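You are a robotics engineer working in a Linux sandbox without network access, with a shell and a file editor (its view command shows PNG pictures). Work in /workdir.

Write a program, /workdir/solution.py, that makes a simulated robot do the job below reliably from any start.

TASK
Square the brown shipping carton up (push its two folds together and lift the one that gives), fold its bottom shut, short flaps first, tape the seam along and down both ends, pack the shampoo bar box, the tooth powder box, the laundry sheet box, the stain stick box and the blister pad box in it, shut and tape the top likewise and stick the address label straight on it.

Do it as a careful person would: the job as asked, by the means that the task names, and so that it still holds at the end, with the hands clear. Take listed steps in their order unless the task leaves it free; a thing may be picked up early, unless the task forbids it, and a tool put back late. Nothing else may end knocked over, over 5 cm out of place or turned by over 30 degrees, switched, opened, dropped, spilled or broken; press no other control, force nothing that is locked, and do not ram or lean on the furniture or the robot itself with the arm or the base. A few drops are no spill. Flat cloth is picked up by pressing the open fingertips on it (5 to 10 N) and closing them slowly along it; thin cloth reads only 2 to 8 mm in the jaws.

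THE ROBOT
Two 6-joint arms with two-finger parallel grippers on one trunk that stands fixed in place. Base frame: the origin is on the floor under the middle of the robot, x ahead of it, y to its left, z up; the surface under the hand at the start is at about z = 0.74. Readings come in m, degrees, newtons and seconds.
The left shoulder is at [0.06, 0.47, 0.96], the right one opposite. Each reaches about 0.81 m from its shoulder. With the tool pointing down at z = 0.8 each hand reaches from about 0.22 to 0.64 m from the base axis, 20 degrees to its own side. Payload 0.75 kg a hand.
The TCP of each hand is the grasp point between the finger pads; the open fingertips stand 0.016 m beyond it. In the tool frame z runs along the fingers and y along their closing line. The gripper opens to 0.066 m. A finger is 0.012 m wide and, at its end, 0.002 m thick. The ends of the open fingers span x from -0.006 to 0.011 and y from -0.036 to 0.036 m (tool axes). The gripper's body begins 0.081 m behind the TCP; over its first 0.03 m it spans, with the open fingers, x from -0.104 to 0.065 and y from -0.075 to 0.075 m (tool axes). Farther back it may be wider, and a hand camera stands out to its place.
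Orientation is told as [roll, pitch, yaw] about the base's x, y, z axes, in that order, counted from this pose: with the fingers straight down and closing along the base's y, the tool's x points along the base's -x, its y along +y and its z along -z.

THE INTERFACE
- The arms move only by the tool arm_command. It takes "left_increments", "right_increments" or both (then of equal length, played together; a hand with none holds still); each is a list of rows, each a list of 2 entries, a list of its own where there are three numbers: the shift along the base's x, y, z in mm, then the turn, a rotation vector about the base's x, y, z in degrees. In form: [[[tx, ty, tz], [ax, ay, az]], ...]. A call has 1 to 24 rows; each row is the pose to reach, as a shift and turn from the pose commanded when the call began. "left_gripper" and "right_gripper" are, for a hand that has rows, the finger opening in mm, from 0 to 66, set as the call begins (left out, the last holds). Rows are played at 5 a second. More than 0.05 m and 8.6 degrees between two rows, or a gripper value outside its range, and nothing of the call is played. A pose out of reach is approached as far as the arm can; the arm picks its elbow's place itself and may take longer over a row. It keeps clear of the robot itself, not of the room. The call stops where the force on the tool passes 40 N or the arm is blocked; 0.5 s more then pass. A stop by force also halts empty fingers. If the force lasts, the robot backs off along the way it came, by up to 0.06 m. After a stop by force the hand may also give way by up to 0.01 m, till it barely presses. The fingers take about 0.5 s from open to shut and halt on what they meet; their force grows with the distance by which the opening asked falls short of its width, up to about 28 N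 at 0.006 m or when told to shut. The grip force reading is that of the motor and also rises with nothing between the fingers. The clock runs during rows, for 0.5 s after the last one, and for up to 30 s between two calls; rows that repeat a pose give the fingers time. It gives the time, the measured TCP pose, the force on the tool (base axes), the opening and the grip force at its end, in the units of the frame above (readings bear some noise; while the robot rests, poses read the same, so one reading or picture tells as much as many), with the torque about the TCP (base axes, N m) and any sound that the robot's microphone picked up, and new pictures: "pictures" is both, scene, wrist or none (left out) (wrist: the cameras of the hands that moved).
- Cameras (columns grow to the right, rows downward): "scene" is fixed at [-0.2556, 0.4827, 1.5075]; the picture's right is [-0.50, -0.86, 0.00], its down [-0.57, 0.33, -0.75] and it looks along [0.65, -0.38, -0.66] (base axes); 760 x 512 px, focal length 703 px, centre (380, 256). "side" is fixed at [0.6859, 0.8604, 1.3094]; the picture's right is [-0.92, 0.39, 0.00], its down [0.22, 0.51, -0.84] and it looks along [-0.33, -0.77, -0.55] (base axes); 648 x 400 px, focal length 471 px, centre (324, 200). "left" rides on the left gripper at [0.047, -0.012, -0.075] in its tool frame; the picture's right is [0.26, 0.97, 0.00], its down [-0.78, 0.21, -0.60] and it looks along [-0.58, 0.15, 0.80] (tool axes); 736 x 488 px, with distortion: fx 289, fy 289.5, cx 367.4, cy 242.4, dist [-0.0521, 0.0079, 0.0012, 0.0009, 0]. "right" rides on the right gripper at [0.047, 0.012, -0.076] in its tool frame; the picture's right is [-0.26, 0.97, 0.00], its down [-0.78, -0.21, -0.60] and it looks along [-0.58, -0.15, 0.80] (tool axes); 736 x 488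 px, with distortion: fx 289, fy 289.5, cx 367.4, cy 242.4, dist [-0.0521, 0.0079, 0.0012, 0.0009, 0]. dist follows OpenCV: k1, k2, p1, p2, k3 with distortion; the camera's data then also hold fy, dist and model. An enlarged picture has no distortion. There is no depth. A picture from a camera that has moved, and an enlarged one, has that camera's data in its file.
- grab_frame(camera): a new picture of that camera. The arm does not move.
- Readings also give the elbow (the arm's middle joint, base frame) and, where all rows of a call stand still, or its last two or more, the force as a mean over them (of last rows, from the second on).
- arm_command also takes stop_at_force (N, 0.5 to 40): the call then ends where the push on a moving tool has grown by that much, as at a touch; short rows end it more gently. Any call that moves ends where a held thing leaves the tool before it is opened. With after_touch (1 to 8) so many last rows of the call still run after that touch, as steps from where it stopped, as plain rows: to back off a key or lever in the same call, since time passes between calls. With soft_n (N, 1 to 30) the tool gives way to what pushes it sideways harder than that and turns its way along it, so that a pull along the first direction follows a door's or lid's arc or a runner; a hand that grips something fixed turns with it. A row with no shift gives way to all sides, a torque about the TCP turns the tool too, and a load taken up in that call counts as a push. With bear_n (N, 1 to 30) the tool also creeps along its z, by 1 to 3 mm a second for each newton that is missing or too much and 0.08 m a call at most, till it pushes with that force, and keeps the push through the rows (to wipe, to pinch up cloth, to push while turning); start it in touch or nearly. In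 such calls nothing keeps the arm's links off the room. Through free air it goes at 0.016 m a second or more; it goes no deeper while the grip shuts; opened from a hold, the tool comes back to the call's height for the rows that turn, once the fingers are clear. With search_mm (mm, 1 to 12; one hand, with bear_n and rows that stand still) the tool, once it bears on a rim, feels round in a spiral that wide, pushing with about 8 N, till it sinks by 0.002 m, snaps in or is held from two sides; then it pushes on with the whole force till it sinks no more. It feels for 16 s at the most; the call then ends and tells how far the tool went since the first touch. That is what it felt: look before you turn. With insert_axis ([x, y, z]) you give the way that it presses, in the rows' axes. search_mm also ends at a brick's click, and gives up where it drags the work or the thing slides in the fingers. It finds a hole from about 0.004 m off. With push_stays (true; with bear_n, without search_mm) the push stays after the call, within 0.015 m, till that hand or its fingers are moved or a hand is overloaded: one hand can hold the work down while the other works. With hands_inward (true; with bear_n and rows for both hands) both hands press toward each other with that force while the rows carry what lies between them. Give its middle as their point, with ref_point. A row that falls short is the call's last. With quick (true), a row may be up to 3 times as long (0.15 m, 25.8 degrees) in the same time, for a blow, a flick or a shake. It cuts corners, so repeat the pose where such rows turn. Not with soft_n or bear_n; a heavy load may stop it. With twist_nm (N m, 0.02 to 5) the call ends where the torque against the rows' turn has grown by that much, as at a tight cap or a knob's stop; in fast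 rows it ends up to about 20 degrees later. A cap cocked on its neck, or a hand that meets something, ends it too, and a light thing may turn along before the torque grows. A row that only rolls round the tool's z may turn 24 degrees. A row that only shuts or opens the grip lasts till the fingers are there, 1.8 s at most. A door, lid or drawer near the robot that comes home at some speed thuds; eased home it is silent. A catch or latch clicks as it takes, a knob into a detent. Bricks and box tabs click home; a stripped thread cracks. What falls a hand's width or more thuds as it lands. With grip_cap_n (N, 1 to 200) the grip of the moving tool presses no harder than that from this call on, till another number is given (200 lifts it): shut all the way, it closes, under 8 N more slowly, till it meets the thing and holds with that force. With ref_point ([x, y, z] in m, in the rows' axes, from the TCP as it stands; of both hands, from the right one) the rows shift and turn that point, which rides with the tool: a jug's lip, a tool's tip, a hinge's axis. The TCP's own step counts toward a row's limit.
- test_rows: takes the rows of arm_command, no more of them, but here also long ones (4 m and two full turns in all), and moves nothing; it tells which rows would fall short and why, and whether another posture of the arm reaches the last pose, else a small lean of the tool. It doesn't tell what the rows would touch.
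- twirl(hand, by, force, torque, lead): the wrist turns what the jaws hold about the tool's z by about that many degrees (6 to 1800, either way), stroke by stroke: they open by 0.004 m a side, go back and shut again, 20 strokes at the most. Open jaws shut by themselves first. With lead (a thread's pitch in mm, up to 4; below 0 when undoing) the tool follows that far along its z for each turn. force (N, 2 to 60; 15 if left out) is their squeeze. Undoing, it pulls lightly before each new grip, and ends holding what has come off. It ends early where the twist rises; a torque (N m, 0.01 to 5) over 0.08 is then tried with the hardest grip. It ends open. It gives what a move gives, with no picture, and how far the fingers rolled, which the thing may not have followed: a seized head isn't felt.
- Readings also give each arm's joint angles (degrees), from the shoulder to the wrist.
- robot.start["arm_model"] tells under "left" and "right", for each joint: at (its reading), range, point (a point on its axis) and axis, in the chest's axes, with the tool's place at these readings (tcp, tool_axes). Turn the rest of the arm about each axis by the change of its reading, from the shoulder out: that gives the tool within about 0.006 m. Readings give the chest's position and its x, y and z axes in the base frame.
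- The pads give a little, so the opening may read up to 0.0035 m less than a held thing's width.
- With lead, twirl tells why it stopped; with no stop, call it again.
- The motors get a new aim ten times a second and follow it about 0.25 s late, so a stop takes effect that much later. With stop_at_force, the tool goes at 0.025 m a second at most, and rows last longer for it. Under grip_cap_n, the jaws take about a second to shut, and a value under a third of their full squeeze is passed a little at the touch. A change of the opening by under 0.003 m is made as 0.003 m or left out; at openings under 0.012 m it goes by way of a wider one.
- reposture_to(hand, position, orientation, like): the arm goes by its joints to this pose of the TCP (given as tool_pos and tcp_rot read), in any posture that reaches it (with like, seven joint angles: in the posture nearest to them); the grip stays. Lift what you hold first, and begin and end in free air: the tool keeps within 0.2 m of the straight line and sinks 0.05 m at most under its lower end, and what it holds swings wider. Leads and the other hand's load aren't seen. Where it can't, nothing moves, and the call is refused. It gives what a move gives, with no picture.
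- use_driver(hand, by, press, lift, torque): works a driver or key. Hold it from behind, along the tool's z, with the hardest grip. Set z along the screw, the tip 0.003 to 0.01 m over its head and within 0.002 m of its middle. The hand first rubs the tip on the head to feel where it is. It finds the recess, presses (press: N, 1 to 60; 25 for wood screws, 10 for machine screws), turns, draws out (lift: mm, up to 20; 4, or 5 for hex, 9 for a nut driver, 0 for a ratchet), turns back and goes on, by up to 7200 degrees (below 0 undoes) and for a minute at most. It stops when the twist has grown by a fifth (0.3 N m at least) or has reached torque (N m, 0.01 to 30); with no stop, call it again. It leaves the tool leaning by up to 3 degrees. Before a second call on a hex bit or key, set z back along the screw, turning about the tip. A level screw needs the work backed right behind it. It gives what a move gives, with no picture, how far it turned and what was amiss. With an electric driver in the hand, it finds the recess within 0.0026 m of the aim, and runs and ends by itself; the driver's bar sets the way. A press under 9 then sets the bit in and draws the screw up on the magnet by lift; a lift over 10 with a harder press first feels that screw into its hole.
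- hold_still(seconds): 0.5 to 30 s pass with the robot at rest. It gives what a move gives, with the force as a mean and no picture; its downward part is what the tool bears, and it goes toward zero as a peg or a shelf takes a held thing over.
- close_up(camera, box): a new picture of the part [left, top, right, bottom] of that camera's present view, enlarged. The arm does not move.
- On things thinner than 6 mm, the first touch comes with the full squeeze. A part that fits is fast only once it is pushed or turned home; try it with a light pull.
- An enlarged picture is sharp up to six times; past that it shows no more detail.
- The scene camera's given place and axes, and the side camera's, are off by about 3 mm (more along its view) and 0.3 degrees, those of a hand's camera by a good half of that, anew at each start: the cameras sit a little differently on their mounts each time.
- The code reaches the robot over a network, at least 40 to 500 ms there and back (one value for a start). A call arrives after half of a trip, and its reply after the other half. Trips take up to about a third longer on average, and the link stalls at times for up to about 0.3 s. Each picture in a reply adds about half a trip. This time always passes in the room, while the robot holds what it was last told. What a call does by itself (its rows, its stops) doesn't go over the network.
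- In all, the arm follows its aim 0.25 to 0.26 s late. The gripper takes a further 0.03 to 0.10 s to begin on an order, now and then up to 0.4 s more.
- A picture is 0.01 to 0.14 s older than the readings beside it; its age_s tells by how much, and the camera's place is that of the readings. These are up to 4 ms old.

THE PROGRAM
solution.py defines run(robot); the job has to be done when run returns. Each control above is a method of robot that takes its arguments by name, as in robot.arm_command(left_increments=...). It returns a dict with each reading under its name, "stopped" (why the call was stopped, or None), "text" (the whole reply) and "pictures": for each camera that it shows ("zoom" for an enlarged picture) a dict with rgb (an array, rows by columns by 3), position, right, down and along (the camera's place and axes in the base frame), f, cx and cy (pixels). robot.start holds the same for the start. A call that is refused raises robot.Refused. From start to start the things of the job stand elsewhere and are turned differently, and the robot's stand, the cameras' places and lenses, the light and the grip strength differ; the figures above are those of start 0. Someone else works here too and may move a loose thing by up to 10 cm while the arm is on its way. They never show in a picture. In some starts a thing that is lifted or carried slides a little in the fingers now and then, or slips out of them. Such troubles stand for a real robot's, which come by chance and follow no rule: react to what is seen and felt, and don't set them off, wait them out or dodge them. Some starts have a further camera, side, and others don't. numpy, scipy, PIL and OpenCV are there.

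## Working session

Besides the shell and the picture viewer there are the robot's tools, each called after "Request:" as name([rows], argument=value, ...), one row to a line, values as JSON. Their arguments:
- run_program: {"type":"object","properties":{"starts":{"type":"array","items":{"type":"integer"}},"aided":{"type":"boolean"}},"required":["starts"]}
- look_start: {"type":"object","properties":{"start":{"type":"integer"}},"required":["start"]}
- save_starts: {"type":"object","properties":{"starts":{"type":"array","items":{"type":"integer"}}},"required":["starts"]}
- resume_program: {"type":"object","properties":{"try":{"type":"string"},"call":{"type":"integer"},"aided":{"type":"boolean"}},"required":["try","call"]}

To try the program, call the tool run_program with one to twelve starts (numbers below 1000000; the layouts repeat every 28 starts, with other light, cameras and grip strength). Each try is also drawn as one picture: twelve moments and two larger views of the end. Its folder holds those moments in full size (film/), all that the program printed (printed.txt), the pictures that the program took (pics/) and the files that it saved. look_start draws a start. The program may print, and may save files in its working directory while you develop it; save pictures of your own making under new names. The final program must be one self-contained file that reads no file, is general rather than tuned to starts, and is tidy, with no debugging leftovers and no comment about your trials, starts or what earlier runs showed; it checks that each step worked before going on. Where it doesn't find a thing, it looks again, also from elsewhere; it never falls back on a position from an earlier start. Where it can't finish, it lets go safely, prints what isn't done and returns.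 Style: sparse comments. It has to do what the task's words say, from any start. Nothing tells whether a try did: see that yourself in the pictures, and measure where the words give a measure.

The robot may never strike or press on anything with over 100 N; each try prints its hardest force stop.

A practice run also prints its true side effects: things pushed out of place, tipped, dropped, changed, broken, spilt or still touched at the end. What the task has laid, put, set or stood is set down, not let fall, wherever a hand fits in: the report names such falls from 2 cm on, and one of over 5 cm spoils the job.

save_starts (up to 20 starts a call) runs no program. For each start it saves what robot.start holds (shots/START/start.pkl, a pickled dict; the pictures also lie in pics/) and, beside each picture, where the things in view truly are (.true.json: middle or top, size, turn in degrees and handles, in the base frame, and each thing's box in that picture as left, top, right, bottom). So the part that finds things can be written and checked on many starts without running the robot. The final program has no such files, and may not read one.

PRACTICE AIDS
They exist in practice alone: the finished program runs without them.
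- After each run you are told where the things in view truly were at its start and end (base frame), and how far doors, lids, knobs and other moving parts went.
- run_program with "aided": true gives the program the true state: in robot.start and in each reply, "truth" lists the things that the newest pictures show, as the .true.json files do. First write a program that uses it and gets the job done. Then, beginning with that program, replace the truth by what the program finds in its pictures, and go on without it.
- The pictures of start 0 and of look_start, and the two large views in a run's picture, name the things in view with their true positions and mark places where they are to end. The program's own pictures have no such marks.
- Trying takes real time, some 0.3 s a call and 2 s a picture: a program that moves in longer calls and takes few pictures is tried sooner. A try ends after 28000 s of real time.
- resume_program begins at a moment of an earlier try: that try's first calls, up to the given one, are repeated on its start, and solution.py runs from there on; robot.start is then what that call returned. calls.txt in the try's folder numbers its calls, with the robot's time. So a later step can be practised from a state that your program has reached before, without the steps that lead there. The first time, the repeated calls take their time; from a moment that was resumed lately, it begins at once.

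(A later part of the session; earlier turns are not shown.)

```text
truly, parts that move: brown shipping carton back wall turns from 90 (shut) to 0 (open) degrees: 178 at the start, 45 to 178 on the way, 89.4 at the end; brown shipping carton back top flap turns from 90 (shut) to 0 (open) degrees: 0 at the start, -0.8 to 0.4 on the way, 0.4 at the end; brown shipping carton back bottom flap turns from 90 (shut) to 0 (open) degrees: 0 at the start, -8.7 to 90.3 on the way, 90.2 at the end; brown shipping carton left wall turns from 90 (shut) to 0 (open) degrees: 2 at the start, 2 to 135 on the way, 90.6 at the end; brown shipping carton front top flap turns from 90 (shut) to 0 (open) degrees: 0 at the start, 0 to 1.9 on the way, 0.4 at the end; brown shipping carton front bottom flap turns from 90 (shut) to 0 (open) degrees: 0 at the start, -3.5 to 90.3 on the way, 90.2 at the end; brown shipping carton left top flap turns from 90 (shut) to 0 (open) degrees: 0 at the start, 0 to 7.4 on the way, 1.4 at the end; brown shipping carton left bottom flap turns from 90 (shut) to 0 (open) degrees: 0 at the start, 0 to 106.2 on the way, 89.9 at the end
CRASH

start 32: the program crashed; ended at 688 s after 358 calls; force stops 0; side effects: none; picture: runs/064_start32/film.png
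truly, at the start (base frame, m): brown shipping carton middle [0.453, 0.055, 0.742], turned -90.0 degrees; shampoo bar box middle [0.347, 0.211, 0.757], turned -172.0 degrees; brown shipping carton inside top [0.408, 0.055, 0.828], turned -90.0 degrees; tooth powder box middle [0.343, 0.333, 0.758], turned 2.0 degrees; laundry sheet box middle [0.433, 0.348, 0.755], turned -107.0 degrees; stain stick box middle [0.536, 0.237, 0.756], turned 175.0 degrees; blister pad box middle [0.659, 0.205, 0.753], turned -173.0 degrees; address label middle [0.563, -0.48, 0.815], turned -90.0 degrees; brown shipping carton back bottom flap middle [0.359, -0.115, 0.752], turned to 0.0 degrees (shut 90.0, open 0.0); brown shipping carton back wall middle [0.453, -0.115, 0.752], turned to 178.0 degrees (shut 90.0, open 0.0); brown shipping carton front bottom flap middle [0.359, 0.055, 0.742], turned to 0.0 degrees (shut 90.0, open 0.0); brown shipping carton left bottom flap middle [0.363, 0.09, 0.749], turned to 0.0 degrees (shut 90.0, open 0.0); brown shipping carton back top flap middle [0.547, -0.115, 0.752], turned to 0.0 degrees (shut 90.0, open 0.0); brown shipping carton left wall middle [0.453, 0.09, 0.749], turned to 2.0 degrees (shut 90.0, open 0.0); brown shipping carton front top flap middle [0.547, 0.055, 0.742], turned to 0.0 degrees (shut 90.0, open 0.0); brown shipping carton left top flap middle [0.543, 0.09, 0.749], turned to 0.0 degrees (shut 90.0, open 0.0)
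truly, at the end (base frame, m): brown shipping carton middle [0.296, 0.02, 0.792], turned 90.0 degrees; shampoo bar box middle [0.385, 0.556, 0.757], turned -158.0 degrees; tooth powder box middle [0.343, 0.333, 0.758], turned 2.0 degrees; laundry sheet box middle [0.433, 0.348, 0.755], turned -107.0 degrees; stain stick box middle [0.536, 0.237, 0.756], turned 175.0 degrees; blister pad box middle [0.475, 0.495, 0.753], turned -151.0 degrees; address label middle [0.563, -0.48, 0.815], turned -90.0 degrees; brown shipping carton left top flap middle [0.383, -0.101, 0.882], turned to 1.4 degrees (shut 90.0, open 0.0); brown shipping carton right top flap middle [0.382, 0.141, 0.882], turned to 1.3 degrees (shut 90.0, open 0.0); brown shipping carton left wall middle [0.383, -0.102, 0.792], turned to 90.3 degrees (shut 90.0, open 0.0); brown shipping carton right wall middle [0.382, 0.142, 0.792], turned to 90.3 degrees (shut 90.0, open 0.0); red tape gun middle [0.465, -0.345, 0.769], turned 11.0 degrees; brown shipping carton front top flap middle [0.295, 0.02, 0.886], turned to -0.2 degrees (shut 90.0, open 0.0); brown shipping carton left bottom flap middle [0.383, -0.059, 0.746], turned to 89.9 degrees (shut 90.0, open 0.0); brown shipping carton back top flap middle [0.468, 0.02, 0.886], turned to 1.0 degrees (shut 90.0, open 0.0); brown shipping carton back wall middle [0.469, 0.02, 0.792], turned to 89.7 degrees (shut 90.0, open 0.0)
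truly, parts that move: brown shipping carton back bottom flap turns from 90 (shut) to 0 (open) degrees: 0 at the start, -9.2 to 90.3 on the way, 90.2 at the end; brown shipping carton back wall turns from 90 (shut) to 0 (open) degrees: 178 at the start, 45 to 178 on the way, 89.7 at the end; brown shipping carton front bottom flap turns from 90 (shut) to 0 (open) degrees: 0 at the start, -2.7 to 90.3 on the way, 90.2 at the end; brown shipping carton left bottom flap turns from 90 (shut) to 0 (open) degrees: 0 at the start, 0 to 103.6 on the way, 89.9 at the end; brown shipping carton back top flap turns from 90 (shut) to 0 (open) degrees: 0 at the start, -1.3 to 1 on the way, 1 at the end; brown shipping carton left wall turns from 90 (shut) to 0 (open) degrees: 2 at the start, 2 to 135 on the way, 90.3 at the end; brown shipping carton front top flap turns from 90 (shut) to 0 (open) degrees: 0 at the start, -1.2 to 3.7 on the way, -0.2 at the end; brown shipping carton left top flap turns from 90 (shut) to 0 (open) degrees: 0 at the start, 0 to 8.9 on the way, 1.4 at the end
CRASH
Traceback (most recent call last):
  File "solution.py", line 2092, in run
    finally: d.states[d.robot.n] = d.freeze(); d.done(); log('end', d.robot.n, d.robot.last['t'], time.time() - T0)
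                                               ~~~~~~^^
  File "solution.py", line 2076, in done
    pickle.dump(s.states, open('states.pkl', 'wb')); pickle.dump(s.cases, open('cases.pkl', 'wb'))
                                                     ~~~~~~~~~~~^^^^^^^^^^^^^^^^^^^^^^^^^^^^^^^^^^
_pickle.PicklingError: Can't pickle <class '<run_path>.Carton'>: import of module '<run_path>' failed

start 33: the program ran to its end; ended at 624 s after 434 calls; force stops 0; side effects: none; picture: runs/064_start33/film.png
truly, at the start (base frame, m): brown shipping carton middle [0.361, 0.037, 0.742], turned -93.0 degrees; shampoo bar box middle [0.392, 0.432, 0.757], turned -22.0 degrees; brown shipping carton inside top [0.316, 0.04, 0.828], turned -93.0 degrees; tooth powder box middle [0.272, 0.453, 0.758], turned 14.0 degrees; laundry sheet box middle [0.365, 0.311, 0.755], turned 123.0 degrees; stain stick box middle [0.636, 0.083, 0.756], turned 31.0 degrees; blister pad box middle [0.552, 0.203, 0.753], turned -8.0 degrees; address label middle [0.627, -0.488, 0.815], turned -102.0 degrees; brown shipping carton back bottom flap middle [0.257, -0.127, 0.752], turned to 0.0 degrees (shut 90.0, open 0.0); brown shipping carton back wall middle [0.351, -0.132, 0.752], turned to 178.0 degrees (shut 90.0, open 0.0); brown shipping carton front bottom flap middle [0.267, 0.043, 0.742], turned to 0.0 degrees (shut 90.0, open 0.0); brown shipping carton left bottom flap middle [0.273, 0.078, 0.749], turned to 0.0 degrees (shut 90.0, open 0.0); brown shipping carton left wall middle [0.363, 0.072, 0.749], turned to 2.0 degrees (shut 90.0, open 0.0); brown shipping carton left top flap middle [0.452, 0.067, 0.749], turned to 0.0 degrees (shut 90.0, open 0.0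); brown shipping carton back top flap middle [0.445, -0.138, 0.752], turned to 0.0 degrees (shut 90.0, open 0.0); brown shipping carton front top flap middle [0.454, 0.032, 0.742], turned to 0.0 degrees (shut 90.0, open 0.0)
truly, at the end (base frame, m): brown shipping carton middle [0.289, 0.021, 0.792], turned 90.0 degrees; shampoo bar box middle [0.41, -0.023, 0.764], turned 90.0 degrees; brown shipping carton inside top [0.376, 0.021, 0.748], turned 90.0 degrees; tooth powder box middle [0.441, 0.648, 0.758], turned 49.0 degrees; laundry sheet box middle [0.365, 0.311, 0.755], turned 123.0 degrees; stain stick box middle [0.482, 0.327, 0.756], turned -44.0 degrees; blister pad box middle [0.479, 0.525, 0.753], turned -173.0 degrees; address label middle [0.627, -0.488, 0.815], turned -102.0 degrees; brown shipping carton back top flap middle [0.462, 0.018, 0.886], turned to 0.5 degrees (shut 90.0, open 0.0); brown shipping carton front top flap middle [0.289, 0.021, 0.886], turned to -0.0 degrees (shut 90.0, open 0.0); brown shipping carton right top flap middle [0.377, 0.14, 0.882], turned to 1.5 degrees (shut 90.0, open 0.0); brown shipping carton left top flap middle [0.375, -0.101, 0.882], turned to 1.5 degrees (shut 90.0, open 0.0); brown shipping carton back wall middle [0.463, 0.018, 0.792], turned to 89.2 degrees (shut 90.0, open 0.0); brown shipping carton right wall middle [0.377, 0.141, 0.792], turned to 90.8 degrees (shut 90.0, open 0.0); red tape gun middle [0.403, -0.328, 0.769], turned 11.0 degrees; brown shipping carton left wall middle [0.375, -0.103, 0.792], turned to 90.8 degrees (shut 90.0, open 0.0)
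truly, parts that move: brown shipping carton back bottom flap turns from 90 (shut) to 0 (open) degrees: 0 at the start, -9.2 to 90.3 on the way, 90.2 at the end; brown shipping carton back wall turns from 90 (shut) to 0 (open) degrees: 178 at the start, 45 to 178 on the way, 89.2 at the end; brown shipping carton front bottom flap turns from 90 (shut) to 0 (open) degrees: 0 at the start, -5.3 to 90.3 on the way, 90.2 at the end; brown shipping carton left bottom flap turns from 90 (shut) to 0 (open) degrees: 0 at the start, 0 to 101.8 on the way, 89.9 at the end; brown shipping carton left wall turns from 90 (shut) to 0 (open) degrees: 2 at the start, 2 to 135 on the way, 90.8 at the end; brown shipping carton left top flap turns from 90 (shut) to 0 (open) degrees: 0 at the start, 0 to 3.8 on the way, 1.5 at the end; brown shipping carton back top flap turns from 90 (shut) to 0 (open) degrees: 0 at the start, -1.8 to 1.4 on the way, 0.5 at the end; brown shipping carton front top flap turns from 90 (shut) to 0 (open) degrees: 0 at the start, -0.4 to 2.8 on the way, -0 at the end
CRASH

start 34: the program ran to its end; ended at 600 s after 370 calls; force stops 0; side effects: none; picture: runs/064_start34/film.png
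truly, at the start (base frame, m): brown shipping carton middle [0.492, 0.003, 0.742], turned -115.0 degrees; shampoo bar box middle [0.571, 0.206, 0.757], turned -156.0 degrees; brown shipping carton inside top [0.452, 0.023, 0.828], turned -115.0 degrees; tooth powder box middle [0.319, 0.424, 0.758], turned 122.0 degrees; laundry sheet box middle [0.285, 0.136, 0.755], turned 169.0 degrees; stain stick box middle [0.575, 0.348, 0.756], turned 71.0 degrees; blister pad box middle [0.406, 0.304, 0.753], turned 90.0 degrees; address label middle [0.465, -0.582, 0.815], turned -62.0 degrees; brown shipping carton back bottom flap middle [0.334, -0.11, 0.752], turned to 0.0 degrees (shut 90.0, open 0.0); brown shipping carton right bottom flap middle [0.323, -0.143, 0.745], turned to -0.0 degrees (shut 90.0, open 0.0); brown shipping carton back wall middle [0.419, -0.15, 0.752], turned to 178.0 degrees (shut 90.0, open 0.0); brown shipping carton front bottom flap middle [0.407, 0.044, 0.742], turned to 0.0 degrees (shut 90.0, open 0.0); brown shipping carton back top flap middle [0.504, -0.19, 0.752], turned to 0.0 degrees (shut 90.0, open 0.0); brown shipping carton left bottom flap middle [0.426, 0.074, 0.749], turned to 0.0 degrees (shut 90.0, open 0.0); brown shipping carton left wall middle [0.507, 0.035, 0.749], turned to 2.0 degrees (shut 90.0, open 0.0); brown shipping carton front top flap middle [0.577, -0.037, 0.742], turned to 0.0 degrees (shut 90.0, open 0.0)
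truly, at the end (base frame, m): brown shipping carton middle [0.294, 0.017, 0.792], turned 91.0 degrees; shampoo bar box middle [0.414, -0.03, 0.764], turned 92.0 degrees; brown shipping carton inside top [0.381, 0.018, 0.748], turned 91.0 degrees; tooth powder box middle [0.319, 0.424, 0.758], turned 122.0 degrees; laundry sheet box middle [0.471, 0.602, 0.755], turned -7.0 degrees; stain stick box middle [0.575, 0.348, 0.756], turned 71.0 degrees; blister pad box middle [0.406, 0.304, 0.753], turned 90.0 degrees; address label middle [0.465, -0.582, 0.815], turned -62.0 degrees; brown shipping carton front top flap middle [0.294, 0.017, 0.886], turned to 0.4 degrees (shut 90.0, open 0.0); brown shipping carton back top flap middle [0.468, 0.015, 0.886], turned to 0.0 degrees (shut 90.0, open 0.0); brown shipping carton right top flap middle [0.379, 0.137, 0.882], turned to 1.5 degrees (shut 90.0, open 0.0); brown shipping carton left top flap middle [0.382, -0.104, 0.882], turned to 1.5 degrees (shut 90.0, open 0.0); brown shipping carton back wall middle [0.468, 0.015, 0.792], turned to 88.7 degrees (shut 90.0, open 0.0); brown shipping carton right wall middle [0.38, 0.138, 0.792], turned to 91.3 degrees (shut 90.0, open 0.0); brown shipping carton left wall middle [0.382, -0.106, 0.792], turned to 91.3 degrees (shut 90.0, open 0.0); brown shipping carton right bottom flap middle [0.379, 0.095, 0.746], turned to 89.9 degrees (shut 90.0, open 0.0)
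truly, parts that move: brown shipping carton back bottom flap turns from 90 (shut) to 0 (open) degrees: 0 at the start, -8.4 to 90.3 on the way, 90.2 at the end; brown shipping carton right bottom flap turns from 90 (shut) to 0 (open) degrees: -0 at the start, -0 to 105.4 on the way, 89.9 at the end; brown shipping carton back wall turns from 90 (shut) to 0 (open) degrees: 178 at the start, 45 to 178 on the way, 88.7 at the end; brown shipping carton front bottom flap turns from 90 (shut) to 0 (open) degrees: 0 at the start, -4.1 to 90.3 on the way, 90.2 at the end; brown shipping carton back top flap turns from 90 (shut) to 0 (open) degrees: 0 at the start, -1.5 to 0.4 on the way, 0 at the end; brown shipping carton left bottom flap turns from 90 (shut) to 0 (open) degrees: 0 at the start, 0 to 105.4 on the way, 89.9 at the end; brown shipping carton left wall turns from 90 (shut) to 0 (open) degrees: 2 at the start, 2 to 135 on the way, 91.3 at the end; brown shipping carton front top flap turns from 90 (shut) to 0 (open) degrees: 0 at the start, 0 to 1 on the way, 0.4 at the end
CRASH

start 35: the program ran to its end; ended at 509 s after 357 calls; force stops 0; side effects: none; picture: runs/064_start35/film.png
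truly, at the start (base frame, m): shampoo bar box middle [0.352, 0.503, 0.757], turned -129.0 degrees; brown shipping carton inside top [0.332, -0.007, 0.828], turned 10.0 degrees; tooth powder box middle [0.27, 0.274, 0.758], turned 21.0 degrees; laundry sheet box middle [0.388, 0.355, 0.755], turned -87.0 degrees; stain stick box middle [0.465, 0.292, 0.756], turned -97.0 degrees; blister pad box middle [0.508, 0.456, 0.753], turned 89.0 degrees; address label middle [0.439, -0.463, 0.815], turned -128.0 degrees; brown shipping carton left bottom flap middle [0.306, -0.058, 0.749], turned to 0.0 degrees (shut 90.0, open 0.0); brown shipping carton front bottom flap middle [0.341, -0.056, 0.742], turned to 0.0 degrees (shut 90.0, open 0.0); brown shipping carton left wall middle [0.29, 0.03, 0.749], turned to 2.0 degrees (shut 90.0, open 0.0); brown shipping carton back bottom flap middle [0.508, -0.025, 0.752], turned to 0.0 degrees (shut 90.0, open 0.0); brown shipping carton back wall middle [0.491, 0.067, 0.752], turned to 178.0 degrees (shut 90.0, open 0.0); brown shipping carton left top flap middle [0.274, 0.119, 0.749], turned to 0.0 degrees (shut 90.0, open 0.0); brown shipping carton front top flap middle [0.307, 0.129, 0.742], turned to 0.0 degrees (shut 90.0, open 0.0); brown shipping carton right wall middle [0.526, 0.074, 0.745], turned to 2.0 degrees (shut 90.0, open 0.0); brown shipping carton back top flap middle [0.475, 0.16, 0.752], turned to 0.0 degrees (shut 90.0, open 0.0)
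truly, at the end (base frame, m): brown shipping carton middle [0.298, 0.017, 0.792], turned 90.0 degrees; shampoo bar box middle [0.418, -0.047, 0.764], turned 91.0 degrees; brown shipping carton inside top [0.385, 0.018, 0.748], turned 90.0 degrees; tooth powder box middle [0.27, 0.274, 0.758], turned 21.0 degrees; laundry sheet box middle [0.388, 0.355, 0.755], turned -87.0 degrees; stain stick box middle [0.468, 0.292, 0.756], turned -93.0 degrees; blister pad box middle [0.508, 0.456, 0.753], turned 89.0 degrees; address label middle [0.439, -0.463, 0.815], turned -128.0 degrees; brown shipping carton back top flap middle [0.471, 0.013, 0.886], turned to 0.6 degrees (shut 90.0, open 0.0); brown shipping carton front top flap middle [0.298, 0.017, 0.886], turned to -0.2 degrees (shut 90.0, open 0.0); brown shipping carton right top flap middle [0.384, 0.136, 0.882], turned to 1.5 degrees (shut 90.0, open 0.0); brown shipping carton left top flap middle [0.386, -0.106, 0.882], turned to 1.4 degrees (shut 90.0, open 0.0); brown shipping carton back wall middle [0.472, 0.013, 0.792], turned to 88.3 degrees (shut 90.0, open 0.0); brown shipping carton right wall middle [0.384, 0.137, 0.792], turned to 91.7 degrees (shut 90.0, open 0.0); red tape gun middle [0.425, -0.295, 0.769], turned 2.0 degrees; brown shipping carton left wall middle [0.386, -0.107, 0.792], turned to 91.7 degrees (shut 90.0, open 0.0)
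truly, parts that move: brown shipping carton left bottom flap turns from 90 (shut) to 0 (open) degrees: 0 at the start, 0 to 104.5 on the way, 89.9 at the end; brown shipping carton front bottom flap turns from 90 (shut) to 0 (open) degrees: 0 at the start, -4 to 90.3 on the way, 90.2 at the end; brown shipping carton left wall turns from 90 (shut) to 0 (open) degrees: 2 at the start, 2 to 135 on the way, 91.7 at the end; brown shipping carton back bottom flap turns from 90 (shut) to 0 (open) degrees: 0 at the start, -9.5 to 90.3 on the way, 90.2 at the end; brown shipping carton back wall turns from 90 (shut) to 0 (open) degrees: 178 at the start, 45 to 178 on the way, 88.3 at the end; brown shipping carton left top flap turns from 90 (shut) to 0 (open) degrees: 0 at the start, 0 to 5.6 on the way, 1.4 at the end; brown shipping carton front top flap turns from 90 (shut) to 0 (open) degrees: 0 at the start, -0.2 to 2.3 on the way, -0.2 at the end; brown shipping carton right wall turns from 90 (shut) to 0 (open) degrees: 2 at the start, 2 to 135 on the way, 91.7 at the end
CRASH

start 37: the program crashed; ended at 384 s after 258 calls; force stops 1, the hardest at 40 N; side effects: none; picture: runs/064_start37/film.png
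truly, at the start (base frame, m): brown shipping carton middle [0.447, 0.091, 0.742], turned -94.0 degrees; shampoo bar box middle [0.374, 0.376, 0.757], turned -178.0 degrees; brown shipping carton inside top [0.402, 0.095, 0.828], turned -94.0 degrees; tooth powder box middle [0.51, 0.356, 0.758], turned -23.0 degrees; laundry sheet box middle [0.598, 0.466, 0.755], turned 5.0 degrees; stain stick box middle [0.545, 0.561, 0.756], turned -170.0 degrees; blister pad box middle [0.732, 0.308, 0.753], turned -6.0 degrees; address label middle [0.538, -0.456, 0.815], turned -97.0 degrees; brown shipping carton back bottom flap middle [0.34, -0.071, 0.752], turned to 0.0 degrees (shut 90.0, open 0.0); brown shipping carton front bottom flap middle [0.353, 0.098, 0.742], turned to 0.0 degrees (shut 90.0, open 0.0); brown shipping carton back wall middle [0.434, -0.078, 0.752], turned to 178.0 degrees (shut 90.0, open 0.0); brown shipping carton left bottom flap middle [0.36, 0.133, 0.749], turned to 0.0 degrees (shut 90.0, open 0.0); brown shipping carton left wall middle [0.449, 0.126, 0.749], turned to 2.0 degrees (shut 90.0, open 0.0); brown shipping carton back top flap middle [0.527, -0.085, 0.752], turned to 0.0 degrees (shut 90.0, open 0.0); brown shipping carton front top flap middle [0.54, 0.084, 0.742], turned to 0.0 degrees (shut 90.0, open 0.0); brown shipping carton left top flap middle [0.539, 0.119, 0.749], turned to 0.0 degrees (shut 90.0, open 0.0)
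truly, at the end (base frame, m): brown shipping carton middle [0.32, 0.002, 0.876], turned -86.0 degrees; shampoo bar box middle [0.374, 0.376, 0.757], turned -178.0 degrees; brown shipping carton inside top [0.406, 0.008, 0.921], turned -86.0 degrees; tooth powder box middle [0.51, 0.356, 0.758], turned -23.0 degrees; laundry sheet box middle [0.598, 0.466, 0.755], turned 5.0 degrees; stain stick box middle [0.545, 0.561, 0.756], turned -170.0 degrees; blister pad box middle [0.444, 0.646, 0.78], turned 138.0 degrees; address label middle [0.538, -0.456, 0.815], turned -97.0 degrees; brown shipping carton left bottom flap middle [0.402, 0.086, 0.925], turned to 87.5 degrees (shut 90.0, open 0.0); brown shipping carton left wall middle [0.399, 0.129, 0.876], turned to 89.9 degrees (shut 90.0, open 0.0); brown shipping carton right bottom flap middle [0.411, -0.071, 0.925], turned to 87.5 degrees (shut 90.0, open 0.0); brown shipping carton right wall middle [0.414, -0.114, 0.876], turned to 89.9 degrees (shut 90.0, open 0.0); brown shipping carton front bottom flap middle [0.354, 0.004, 0.954], turned to 52.3 degrees (shut 90.0, open 0.0); brown shipping carton back bottom flap middle [0.459, 0.011, 0.954], turned to 52.3 degrees (shut 90.0, open 0.0); brown shipping carton left top flap middle [0.399, 0.129, 0.787], turned to -0.0 degrees (shut 90.0, open 0.0); brown shipping carton right top flap middle [0.414, -0.114, 0.787], turned to 0.0 degrees (shut 90.0, open 0.0)
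truly, parts that move: brown shipping carton back bottom flap turns from 90 (shut) to 0 (open) degrees: 0 at the start, -9 to 90.3 on the way, 52.3 at the end; brown shipping carton front bottom flap turns from 90 (shut) to 0 (open) degrees: 0 at the start, -4.1 to 90.3 on the way, 52.3 at the end; brown shipping carton back wall turns from 90 (shut) to 0 (open) degrees: 178 at the start, 45 to 178 on the way, 90.1 at the end; brown shipping carton left bottom flap turns from 90 (shut) to 0 (open) degrees: 0 at the start, 0 to 104.1 on the way, 87.5 at the end; brown shipping carton left wall turns from 90 (shut) to 0 (open) degrees: 2 at the start, 2 to 135 on the way, 89.9 at the end; brown shipping carton back top flap turns from 90 (shut) to 0 (open) degrees: 0 at the start, -1 to 0.7 on the way, 0.3 at the end; brown shipping carton front top flap turns from 90 (shut) to 0 (open) degrees: 0 at the start, 0 to 0.5 on the way, 0.5 at the end; brown shipping carton left top flap turns from 90 (shut) to 0 (open) degrees: 0 at the start, 0 to 0 on the way, -0 at the end
CRASH
Traceback (most recent call last):
  File "solution.py", line 2092, in run
    finally: d.states[d.robot.n] = d.freeze(); d.done(); log('end', d.robot.n, d.robot.last['t'], time.time() - T0)
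                                               ~~~~~~^^
  File "solution.py", line 2076, in done
    pickle.dump(s.states, open('states.pkl', 'wb')); pickle.dump(s.cases, open('cases.pkl', 'wb'))
                                                     ~~~~~~~~~~~^^^^^^^^^^^^^^^^^^^^^^^^^^^^^^^^^^
_pickle.PicklingError: Can't pickle <class '<run_path>.Carton'>: import of module '<run_path>' failed

start 38: the program crashed; ended at 358 s after 241 calls; force stops 1, the hardest at 40 N; side effects: none; picture: runs/064_start38/film.png
truly, at the start (base frame, m): brown shipping carton middle [0.453, 0.205, 0.742], turned -91.0 degrees; shampoo bar box middle [0.412, 0.452, 0.757], turned 90.0 degrees; brown shipping carton inside top [0.409, 0.206, 0.828], turned -91.0 degrees; tooth powder box middle [0.312, 0.414, 0.758], turned 48.0 degrees; laundry sheet box middle [0.524, 0.569, 0.755], turned -46.0 degrees; stain stick box middle [0.647, 0.419, 0.756], turned -125.0 degrees; blister pad box middle [0.55, 0.436, 0.753], turned -83.0 degrees; address label middle [0.5, -0.352, 0.815], turned -122.0 degrees; brown shipping carton back bottom flap middle [0.357, 0.036, 0.752], turned to 0.0 degrees (shut 90.0, open 0.0); brown shipping carton back wall middle [0.451, 0.035, 0.752], turned to 178.0 degrees (shut 90.0, open 0.0); brown shipping carton front bottom flap middle [0.36, 0.206, 0.742], turned to 0.0 degrees (shut 90.0, open 0.0); brown shipping carton left bottom flap middle [0.364, 0.241, 0.749], turned to 0.0 degrees (shut 90.0, open 0.0); brown shipping carton left wall middle [0.454, 0.24, 0.749], turned to 2.0 degrees (shut 90.0, open 0.0); brown shipping carton back top flap middle [0.544, 0.033, 0.752], turned to 0.0 degrees (shut 90.0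, open 0.0); red tape gun middle [0.491, -0.158, 0.769], turned 17.0 degrees; brown shipping carton front top flap middle [0.547, 0.203, 0.742], turned to 0.0 degrees (shut 90.0, open 0.0)
truly, at the end (base frame, m): brown shipping carton middle [0.454, 0.041, 0.876], turned 91.0 degrees; shampoo bar box middle [0.412, 0.452, 0.757], turned 90.0 degrees; brown shipping carton inside top [0.367, 0.04, 0.921], turned 91.0 degrees; tooth powder box middle [0.312, 0.415, 0.758], turned 47.0 degrees; laundry sheet box middle [0.524, 0.569, 0.755], turned -46.0 degrees; stain stick box middle [0.647, 0.419, 0.756], turned -125.0 degrees; blister pad box middle [0.55, 0.436, 0.753], turned -83.0 degrees; address label middle [0.5, -0.352, 0.815], turned -122.0 degrees; brown shipping carton left bottom flap middle [0.368, -0.039, 0.923], turned to 90.0 degrees (shut 90.0, open 0.0); brown shipping carton right bottom flap middle [0.366, 0.118, 0.923], turned to 90.0 degrees (shut 90.0, open 0.0); brown shipping carton left wall middle [0.369, -0.082, 0.876], turned to 90.2 degrees (shut 90.0, open 0.0); brown shipping carton right wall middle [0.365, 0.161, 0.876], turned to 90.2 degrees (shut 90.0, open 0.0); brown shipping carton back bottom flap middle [0.323, 0.038, 0.927], turned to 90.3 degrees (shut 90.0, open 0.0); brown shipping carton front bottom flap middle [0.41, 0.041, 0.927], turned to 90.3 degrees (shut 90.0, open 0.0); brown shipping carton left top flap middle [0.369, -0.082, 0.787], turned to 0.0 degrees (shut 90.0, open 0.0); brown shipping carton right top flap middle [0.365, 0.161, 0.787], turned to 0.0 degrees (shut 90.0, open 0.0)
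truly, parts that move: brown shipping carton back bottom flap turns from 90 (shut) to 0 (open) degrees: 0 at the start, -8.8 to 90.3 on the way, 90.3 at the end; brown shipping carton back wall turns from 90 (shut) to 0 (open) degrees: 178 at the start, 45 to 178 on the way, 89.8 at the end; brown shipping carton front bottom flap turns from 90 (shut) to 0 (open) degrees: 0 at the start, -3.1 to 90.3 on the way, 90.3 at the end; brown shipping carton left bottom flap turns from 90 (shut) to 0 (open) degrees: 0 at the start, 0 to 103.9 on the way, 90 at the end; brown shipping carton left wall turns from 90 (shut) to 0 (open) degrees: 2 at the start, 2 to 135 on the way, 90.2 at the end; brown shipping carton back top flap turns from 90 (shut) to 0 (open) degrees: 0 at the start, -1.2 to 0.1 on the way, -0.3 at the end; brown shipping carton front top flap turns from 90 (shut) to 0 (open) degrees: 0 at the start, -0.3 to 0.9 on the way, 0.2 at the end; brown shipping carton right bottom flap turns from 90 (shut) to 0 (open) degrees: -0 at the start, -0 to 106.3 on the way, 90 at the end
CRASH
Traceback (most recent call last):
  File "solution.py", line 2092, in run
    finally: d.states[d.robot.n] = d.freeze(); d.done(); log('end', d.robot.n, d.robot.last['t'], time.time() - T0)
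                                               ~~~~~~^^
  File "solution.py", line 2076, in done
    pickle.dump(s.states, open('states.pkl', 'wb')); pickle.dump(s.cases, open('cases.pkl', 'wb'))
                                                     ~~~~~~~~~~~^^^^^^^^^^^^^^^^^^^^^^^^^^^^^^^^^^
_pickle.PicklingError: Can't pickle <class '<run_path>.Carton'>: import of module '<run_path>' failed

start 41: the program crashed; ended at 482 s after 323 calls; force stops 0; side effects: wj goods on the floor; wj goods on the floor; wj goods on the floor; wj goods was dropped, not set down; wj goods was dropped, not set down; wj goods was dropped, not set down; picture: runs/064_start41/film.png
truly, at the start (base frame, m): brown shipping carton middle [0.395, -0.134, 0.742], turned -59.0 degrees; shampoo bar box middle [0.316, 0.051, 0.757], turned 86.0 degrees; brown shipping carton inside top [0.357, -0.157, 0.828], turned -59.0 degrees; tooth powder box middle [0.428, 0.084, 0.758], turned 149.0 degrees; laundry sheet box middle [0.46, 0.381, 0.755], turned 138.0 degrees; stain stick box middle [0.525, 0.169, 0.756], turned -19.0 degrees; blister pad box middle [0.658, -0.157, 0.753], turned -106.0 degrees; address label middle [0.679, -0.551, 0.815], turned -89.0 degrees; brown shipping carton left top flap middle [0.453, -0.057, 0.749], turned to 0.0 degrees (shut 90.0, open 0.0); brown shipping carton left wall middle [0.376, -0.104, 0.749], turned to 2.0 degrees (shut 90.0, open 0.0); brown shipping carton front top flap middle [0.475, -0.085, 0.742], turned to 0.0 degrees (shut 90.0, open 0.0); brown shipping carton front bottom flap middle [0.315, -0.183, 0.742], turned to 0.0 degrees (shut 90.0, open 0.0); brown shipping carton left bottom flap middle [0.3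, -0.151, 0.749], turned to 0.0 degrees (shut 90.0, open 0.0); brown shipping carton back bottom flap middle [0.403, -0.328, 0.752], turned to 0.0 degrees (shut 90.0, open 0.0); brown shipping carton back wall middle [0.483, -0.279, 0.752], turned to 178.0 degrees (shut 90.0, open 0.0); brown shipping carton right bottom flap middle [0.425, -0.356, 0.745], turned to -0.0 degrees (shut 90.0, open 0.0)
truly, at the end (base frame, m): brown shipping carton middle [0.457, 0.009, 0.876], turned 95.0 degrees; shampoo bar box middle [0.389, 0.386, 0.017], turned -84.0 degrees; brown shipping carton inside top [0.371, 0.002, 0.921], turned 95.0 degrees; laundry sheet box middle [0.46, 0.381, 0.755], turned 138.0 degrees; address label middle [0.679, -0.551, 0.815], turned -89.0 degrees; brown shipping carton right bottom flap middle [0.365, 0.078, 0.923], turned to 90.0 degrees (shut 90.0, open 0.0); brown shipping carton right wall middle [0.36, 0.121, 0.876], turned to 91.1 degrees (shut 90.0, open 0.0); brown shipping carton left bottom flap middle [0.377, -0.078, 0.923], turned to 90.0 degrees (shut 90.0, open 0.0); brown shipping carton left wall middle [0.382, -0.121, 0.876], turned to 91.1 degrees (shut 90.0, open 0.0); brown shipping carton back bottom flap middle [0.328, -0.006, 0.927], turned to 90.3 degrees (shut 90.0, open 0.0); brown shipping carton front bottom flap middle [0.414, 0.006, 0.927], turned to 90.3 degrees (shut 90.0, open 0.0); brown shipping carton right top flap middle [0.36, 0.121, 0.787], turned to 0.0 degrees (shut 90.0, open 0.0); brown shipping carton back wall middle [0.285, -0.009, 0.876], turned to 88.9 degrees (shut 90.0, open 0.0); brown shipping carton left top flap middle [0.382, -0.121, 0.787], turned to 0.3 degrees (shut 90.0, open 0.0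); brown shipping carton back top flap middle [0.286, -0.009, 0.783], turned to 1.3 degrees (shut 90.0, open 0.0); brown shipping carton front top flap middle [0.458, 0.009, 0.783], turned to -0.5 degrees (shut 90.0, open 0.0)
truly, parts that move: brown shipping carton left top flap turns from 90 (shut) to 0 (open) degrees: 0 at the start, 0 to 0.3 on the way, 0.3 at the end; brown shipping carton left wall turns from 90 (shut) to 0 (open) degrees: 2 at the start, 2 to 135 on the way, 91.1 at the end; brown shipping carton front top flap turns from 90 (shut) to 0 (open) degrees: 0 at the start, -0.5 to 5.2 on the way, -0.5 at the end; brown shipping carton front bottom flap turns from 90 (shut) to 0 (open) degrees: 0 at the start, -5.7 to 90.3 on the way, 90.3 at the end; brown shipping carton left bottom flap turns from 90 (shut) to 0 (open) degrees: 0 at the start, 0 to 106.9 on the way, 90 at the end; brown shipping carton back bottom flap turns from 90 (shut) to 0 (open) degrees: 0 at the start, -9.2 to 90.3 on the way, 90.3 at the end; brown shipping carton back wall turns from 90 (shut) to 0 (open) degrees: 178 at the start, 45 to 178 on the way, 88.9 at the end; brown shipping carton right bottom flap turns from 90 (shut) to 0 (open) degrees: -0 at the start, -0 to 104.8 on the way, 90 at the end
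CRASH
Traceback (most recent call last):
  File "solution.py", line 2092, in run
    finally: d.states[d.robot.n] = d.freeze(); d.done(); log('end', d.robot.n, d.robot.last['t'], time.time() - T0)
                                               ~~~~~~^^
  File "solution.py", line 2076, in done
    pickle.dump(s.states, open('states.pkl', 'wb')); pickle.dump(s.cases, open('cases.pkl', 'wb'))
                                                     ~~~~~~~~~~~^^^^^^^^^^^^^^^^^^^^^^^^^^^^^^^^^^
_pickle.PicklingError: Can't pickle <class '<run_path>.Carton'>: import of module '<run_path>' failed

start 47: the program ran to its end; ended at 293 s after 192 calls; force stops 4, the hardest at 43 N; side effects: none; picture: runs/064_start47/film.png
truly, at the start (base frame, m): brown shipping carton middle [0.498, 0.195, 0.742], turned -87.0 degrees; shampoo bar box middle [0.444, 0.383, 0.757], turned -67.0 degrees; brown shipping carton inside top [0.453, 0.193, 0.828], turned -87.0 degrees; tooth powder box middle [0.46, 0.587, 0.758], turned -41.0 degrees; laundry sheet box middle [0.705, 0.459, 0.755], turned 101.0 degrees; stain stick box middle [0.706, 0.176, 0.756], turned -135.0 degrees; blister pad box middle [0.592, 0.396, 0.753], turned -60.0 degrees; address label middle [0.536, -0.395, 0.815], turned -77.0 degrees; brown shipping carton left bottom flap middle [0.406, 0.226, 0.749], turned to 0.0 degrees (shut 90.0, open 0.0); brown shipping carton back bottom flap middle [0.412, 0.021, 0.752], turned to 0.0 degrees (shut 90.0, open 0.0); brown shipping carton left wall middle [0.496, 0.23, 0.749], turned to 2.0 degrees (shut 90.0, open 0.0); brown shipping carton front bottom flap middle [0.404, 0.19, 0.742], turned to 0.0 degrees (shut 90.0, open 0.0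); brown shipping carton left top flap middle [0.586, 0.234, 0.749], turned to 0.0 degrees (shut 90.0, open 0.0); brown shipping carton back wall middle [0.506, 0.025, 0.752], turned to 178.0 degrees (shut 90.0, open 0.0); brown shipping carton front top flap middle [0.591, 0.2, 0.742], turned to 0.0 degrees (shut 90.0, open 0.0); brown shipping carton back top flap middle [0.6, 0.03, 0.752], turned to 0.0 degrees (shut 90.0, open 0.0)
truly, at the end (base frame, m): brown shipping carton middle [0.5, 0.024, 0.765], turned -79.0 degrees; shampoo bar box middle [0.444, 0.383, 0.757], turned -67.0 degrees; brown shipping carton inside top [0.446, 0.022, 0.846], turned -79.0 degrees; tooth powder box middle [0.46, 0.587, 0.758], turned -41.0 degrees; laundry sheet box middle [0.642, 0.46, 0.755], turned 101.0 degrees; stain stick box middle [0.544, 0.657, 0.756], turned 152.0 degrees; blister pad box middle [0.48, 0.481, 0.753], turned 157.0 degrees; address label middle [0.536, -0.395, 0.815], turned -77.0 degrees; brown shipping carton back wall middle [0.53, -0.141, 0.791], turned to 178.0 degrees (shut 90.0, open 0.0); brown shipping carton back top flap middle [0.621, -0.123, 0.802], turned to -1.9 degrees (shut 90.0, open 0.0); brown shipping carton left wall middle [0.493, 0.059, 0.768], turned to 2.0 degrees (shut 90.0, open 0.0); brown shipping carton back bottom flap middle [0.438, -0.159, 0.781], turned to -1.0 degrees (shut 90.0, open 0.0); brown shipping carton left top flap middle [0.58, 0.076, 0.778], turned to 0.2 degrees (shut 90.0, open 0.0); brown shipping carton left bottom flap middle [0.405, 0.042, 0.759], turned to -1.2 degrees (shut 90.0, open 0.0); brown shipping carton front top flap middle [0.592, 0.042, 0.775], turned to -0.2 degrees (shut 90.0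, open 0.0); label feeder middle [0.561, -0.389, 0.777], turned -77.0 degrees
truly, parts that move: brown shipping carton left bottom flap turns from 90 (shut) to 0 (open) degrees: 0 at the start, -6.5 to 0 on the way, -1.2 at the end; brown shipping carton back bottom flap turns from 90 (shut) to 0 (open) degrees: 0 at the start, -2.9 to 0.1 on the way, -1 at the end; brown shipping carton left wall turns from 90 (shut) to 0 (open) degrees: 2 at the start, 2 to 2.8 on the way, 2 at the end; brown shipping carton front bottom flap turns from 90 (shut) to 0 (open) degrees: 0 at the start, 0 to 7.2 on the way, 5.3 at the end; brown shipping carton left top flap turns from 90 (shut) to 0 (open) degrees: 0 at the start, 0 to 0.4 on the way, 0.2 at the end; brown shipping carton back wall turns from 90 (shut) to 0 (open) degrees: 178 at the start, 177.2 to 178 on the way, 178 at the end; brown shipping carton front top flap turns from 90 (shut) to 0 (open) degrees: 0 at the start, -0.2 to 0 on the way, -0.2 at the end; brown shipping carton back top flap turns from 90 (shut) to 0 (open) degrees: 0 at the start, -7.7 to 0 on the way, -1.9 at the end
Gave up: the arms were stopped: stopped in row 5 (right hand): the force on the tool passed its limit at 42 N (the readings are from after the stop); the commanded pose is now the measured one. Not done: square the carton up; stand it on end; fold the bottom's short flaps; bend the bottom's long flaps in; shut the bottom; tape the bottom's first half; turn the carton; tape the bottom's second half; lay the carton over; set it upright; pack the shampoo bar box; pack the tooth powder box; pack the blister pad box; pack the stain stick box; pack the laundry sheet box; fold the top's short flaps; bend the top's long flaps in; shut the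 top; tape the top's first half; turn the carton; tape the top's second half; stick the label on

start 49: the program crashed; ended at 376 s after 239 calls; force stops 1, the hardest at 40 N; side effects: none; picture: runs/064_start49/film.png
truly, at the start (base frame, m): brown shipping carton middle [0.431, 0.182, 0.742], turned -86.0 degrees; shampoo bar box middle [0.391, 0.42, 0.757], turned -93.0 degrees; brown shipping carton inside top [0.386, 0.179, 0.828], turned -86.0 degrees; tooth powder box middle [0.41, 0.576, 0.758], turned -131.0 degrees; laundry sheet box middle [0.574, 0.414, 0.755], turned -89.0 degrees; stain stick box middle [0.691, 0.47, 0.756], turned -165.0 degrees; blister pad box middle [0.696, 0.264, 0.753], turned 68.0 degrees; address label middle [0.635, -0.369, 0.815], turned -74.0 degrees; brown shipping carton back bottom flap middle [0.349, 0.006, 0.752], turned to 0.0 degrees (shut 90.0, open 0.0); brown shipping carton back wall middle [0.442, 0.012, 0.752], turned to 178.0 degrees (shut 90.0, open 0.0); brown shipping carton front bottom flap middle [0.337, 0.175, 0.742], turned to 0.0 degrees (shut 90.0, open 0.0); brown shipping carton left bottom flap middle [0.338, 0.211, 0.749], turned to 0.0 degrees (shut 90.0, open 0.0); brown shipping carton back top flap middle [0.536, 0.019, 0.752], turned to 0.0 degrees (shut 90.0, open 0.0); brown shipping carton left wall middle [0.428, 0.217, 0.749], turned to 2.0 degrees (shut 90.0, open 0.0); brown shipping carton left top flap middle [0.518, 0.223, 0.749], turned to 0.0 degrees (shut 90.0, open 0.0); red tape gun middle [0.525, -0.179, 0.769], turned 6.0 degrees
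truly, at the end (base frame, m): brown shipping carton middle [0.486, 0.02, 0.876], turned 90.0 degrees; shampoo bar box middle [0.391, 0.42, 0.757], turned -93.0 degrees; brown shipping carton inside top [0.399, 0.021, 0.921], turned 90.0 degrees; tooth powder box middle [0.41, 0.576, 0.758], turned -131.0 degrees; laundry sheet box middle [0.574, 0.414, 0.755], turned -89.0 degrees; stain stick box middle [0.691, 0.47, 0.756], turned -165.0 degrees; blister pad box middle [0.606, 0.294, 0.753], turned 67.0 degrees; address label middle [0.635, -0.369, 0.815], turned -74.0 degrees; brown shipping carton right bottom flap middle [0.4, 0.099, 0.923], turned to 90.0 degrees (shut 90.0, open 0.0); brown shipping carton left bottom flap middle [0.399, -0.059, 0.923], turned to 90.0 degrees (shut 90.0, open 0.0); brown shipping carton left wall middle [0.399, -0.102, 0.876], turned to 90.4 degrees (shut 90.0, open 0.0); brown shipping carton right wall middle [0.4, 0.142, 0.876], turned to 90.4 degrees (shut 90.0, open 0.0); brown shipping carton back bottom flap middle [0.356, 0.019, 0.927], turned to 90.3 degrees (shut 90.0, open 0.0); brown shipping carton front bottom flap middle [0.443, 0.021, 0.927], turned to 90.3 degrees (shut 90.0, open 0.0); brown shipping carton left top flap middle [0.399, -0.102, 0.787], turned to 0.0 degrees (shut 90.0, open 0.0); brown shipping carton right top flap middle [0.4, 0.142, 0.787], turned to 0.0 degrees (shut 90.0, open 0.0)
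truly, parts that move: brown shipping carton back bottom flap turns from 90 (shut) to 0 (open) degrees: 0 at the start, -10.4 to 90.3 on the way, 90.3 at the end; brown shipping carton back wall turns from 90 (shut) to 0 (open) degrees: 178 at the start, 45 to 178 on the way, 89.6 at the end; brown shipping carton front bottom flap turns from 90 (shut) to 0 (open) degrees: 0 at the start, -4.3 to 90.3 on the way, 90.3 at the end; brown shipping carton left bottom flap turns from 90 (shut) to 0 (open) degrees: 0 at the start, 0 to 102.2 on the way, 90 at the end; brown shipping carton back top flap turns from 90 (shut) to 0 (open) degrees: 0 at the start, -1.1 to 1.7 on the way, 0.4 at the end; brown shipping carton left wall turns from 90 (shut) to 0 (open) degrees: 2 at the start, 2 to 135 on the way, 90.4 at the end; brown shipping carton left top flap turns from 90 (shut) to 0 (open) degrees: 0 at the start, 0 to 0 on the way, 0 at the end; brown shipping carton front top flap turns from 90 (shut) to 0 (open) degrees: 0 at the start, -0.3 to 1.1 on the way, -0.2 at the end
CRASH
Traceback (most recent call last):
  File "solution.py", line 2092, in run
    finally: d.states[d.robot.n] = d.freeze(); d.done(); log('end', d.robot.n, d.robot.last['t'], time.time() - T0)
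                                               ~~~~~~^^
  File "solution.py", line 2076, in done
    pickle.dump(s.states, open('states.pkl', 'wb')); pickle.dump(s.cases, open('cases.pkl', 'wb'))
                                                     ~~~~~~~~~~~^^^^^^^^^^^^^^^^^^^^^^^^^^^^^^^^^^
_pickle.PicklingError: Can't pickle <class '<run_path>.Carton'>: import of module '<run_path>' failed
```

```bash
cd /workdir; ls; wc -l src/*.py exp/*.py; cat tools/ev.sh; ls runs* 2>/dev/null | tail
```

```text
__pycache__
build.sh
exp
old
pics
runs
shots
solution.py
src
start0
tools
view
   129 src/a_base.py
   183 src/b_arm.py
    87 src/c_cam.py
   117 src/d_robot.py
   142 src/e_fit.py
   136 src/f_things.py
    64 src/f_things2.py
    68 src/g_calib.py
   124 src/h_watch.py
   174 src/i_boxes.py
   141 src/j_square.py
    82 src/k_fold.py
   156 src/l_tape.py
    68 src/m_turn.py
   109 src/n_pack.py
    82 src/o_job.py
   198 exp/dev.py
    17 exp/e1.py
    75 exp/e10.py
    50 exp/e11.py
    27 exp/e12.py
    47 exp/e13.py
    27 exp/e14.py
    21 exp/e15.py
    46 exp/e16.py
    25 exp/e17.py
    22 exp/e18.py
    32 exp/e19.py
    22 exp/e2.py
    42 exp/e20.py
    13 exp/e21.py
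    18 exp/e22.py
    15 exp/e23.py
    20 exp/e24.py
    12 exp/e25.py
    26 exp/e26.py
    19 exp/e27.py
    12 exp/e28.py
     9 exp/e29.py
    48 exp/e3.py
     8 exp/e30.py
    11 exp/e31.py
    17 exp/e32.py
    20 exp/e33.py
    23 exp/e34.py
    40 exp/e4.py
    60 exp/e5.py
    58 exp/e6.py
    57 exp/e7.py
    59 exp/e8.py
    10 exp/e8a.py
    36 exp/e9.py
    31 exp/geo.py
    11 exp/gun.py
     7 exp/once.py
     1 exp/state.py
     1 exp/until.py
  3155 total
#!/bin/bash
# ev.sh RUN [STARTS]: the steps, troubles and bad sightings
cd /workdir; r=$1; shift; for d in $(if [ $# = 0 ]; then ls -d runs/$(printf %03d $r)_start*; else for s in $@; do echo runs/$(printf %03d $r)_start$s; done; fi); do echo "--- $d"; 
awk '/^====/{step=$2" "$3" "$(NF-1)" "$NF; steps=steps" "$3; next} /^!!!!|BAD|NONE|Error|^  File|^end|^  cal|^NOTE/{print "   ("step")", $0} END{print "   steps:" steps}' $d/log.txt | sed -e 's/(the readings are.*//' -e 's/; the commanded.*//' -e 's/, / /g' | cut -c1-${W:-170}; done
064_start30
064_start32
064_start33
064_start34
064_start35
064_start37
064_start38
064_start41
064_start47
064_start49
```

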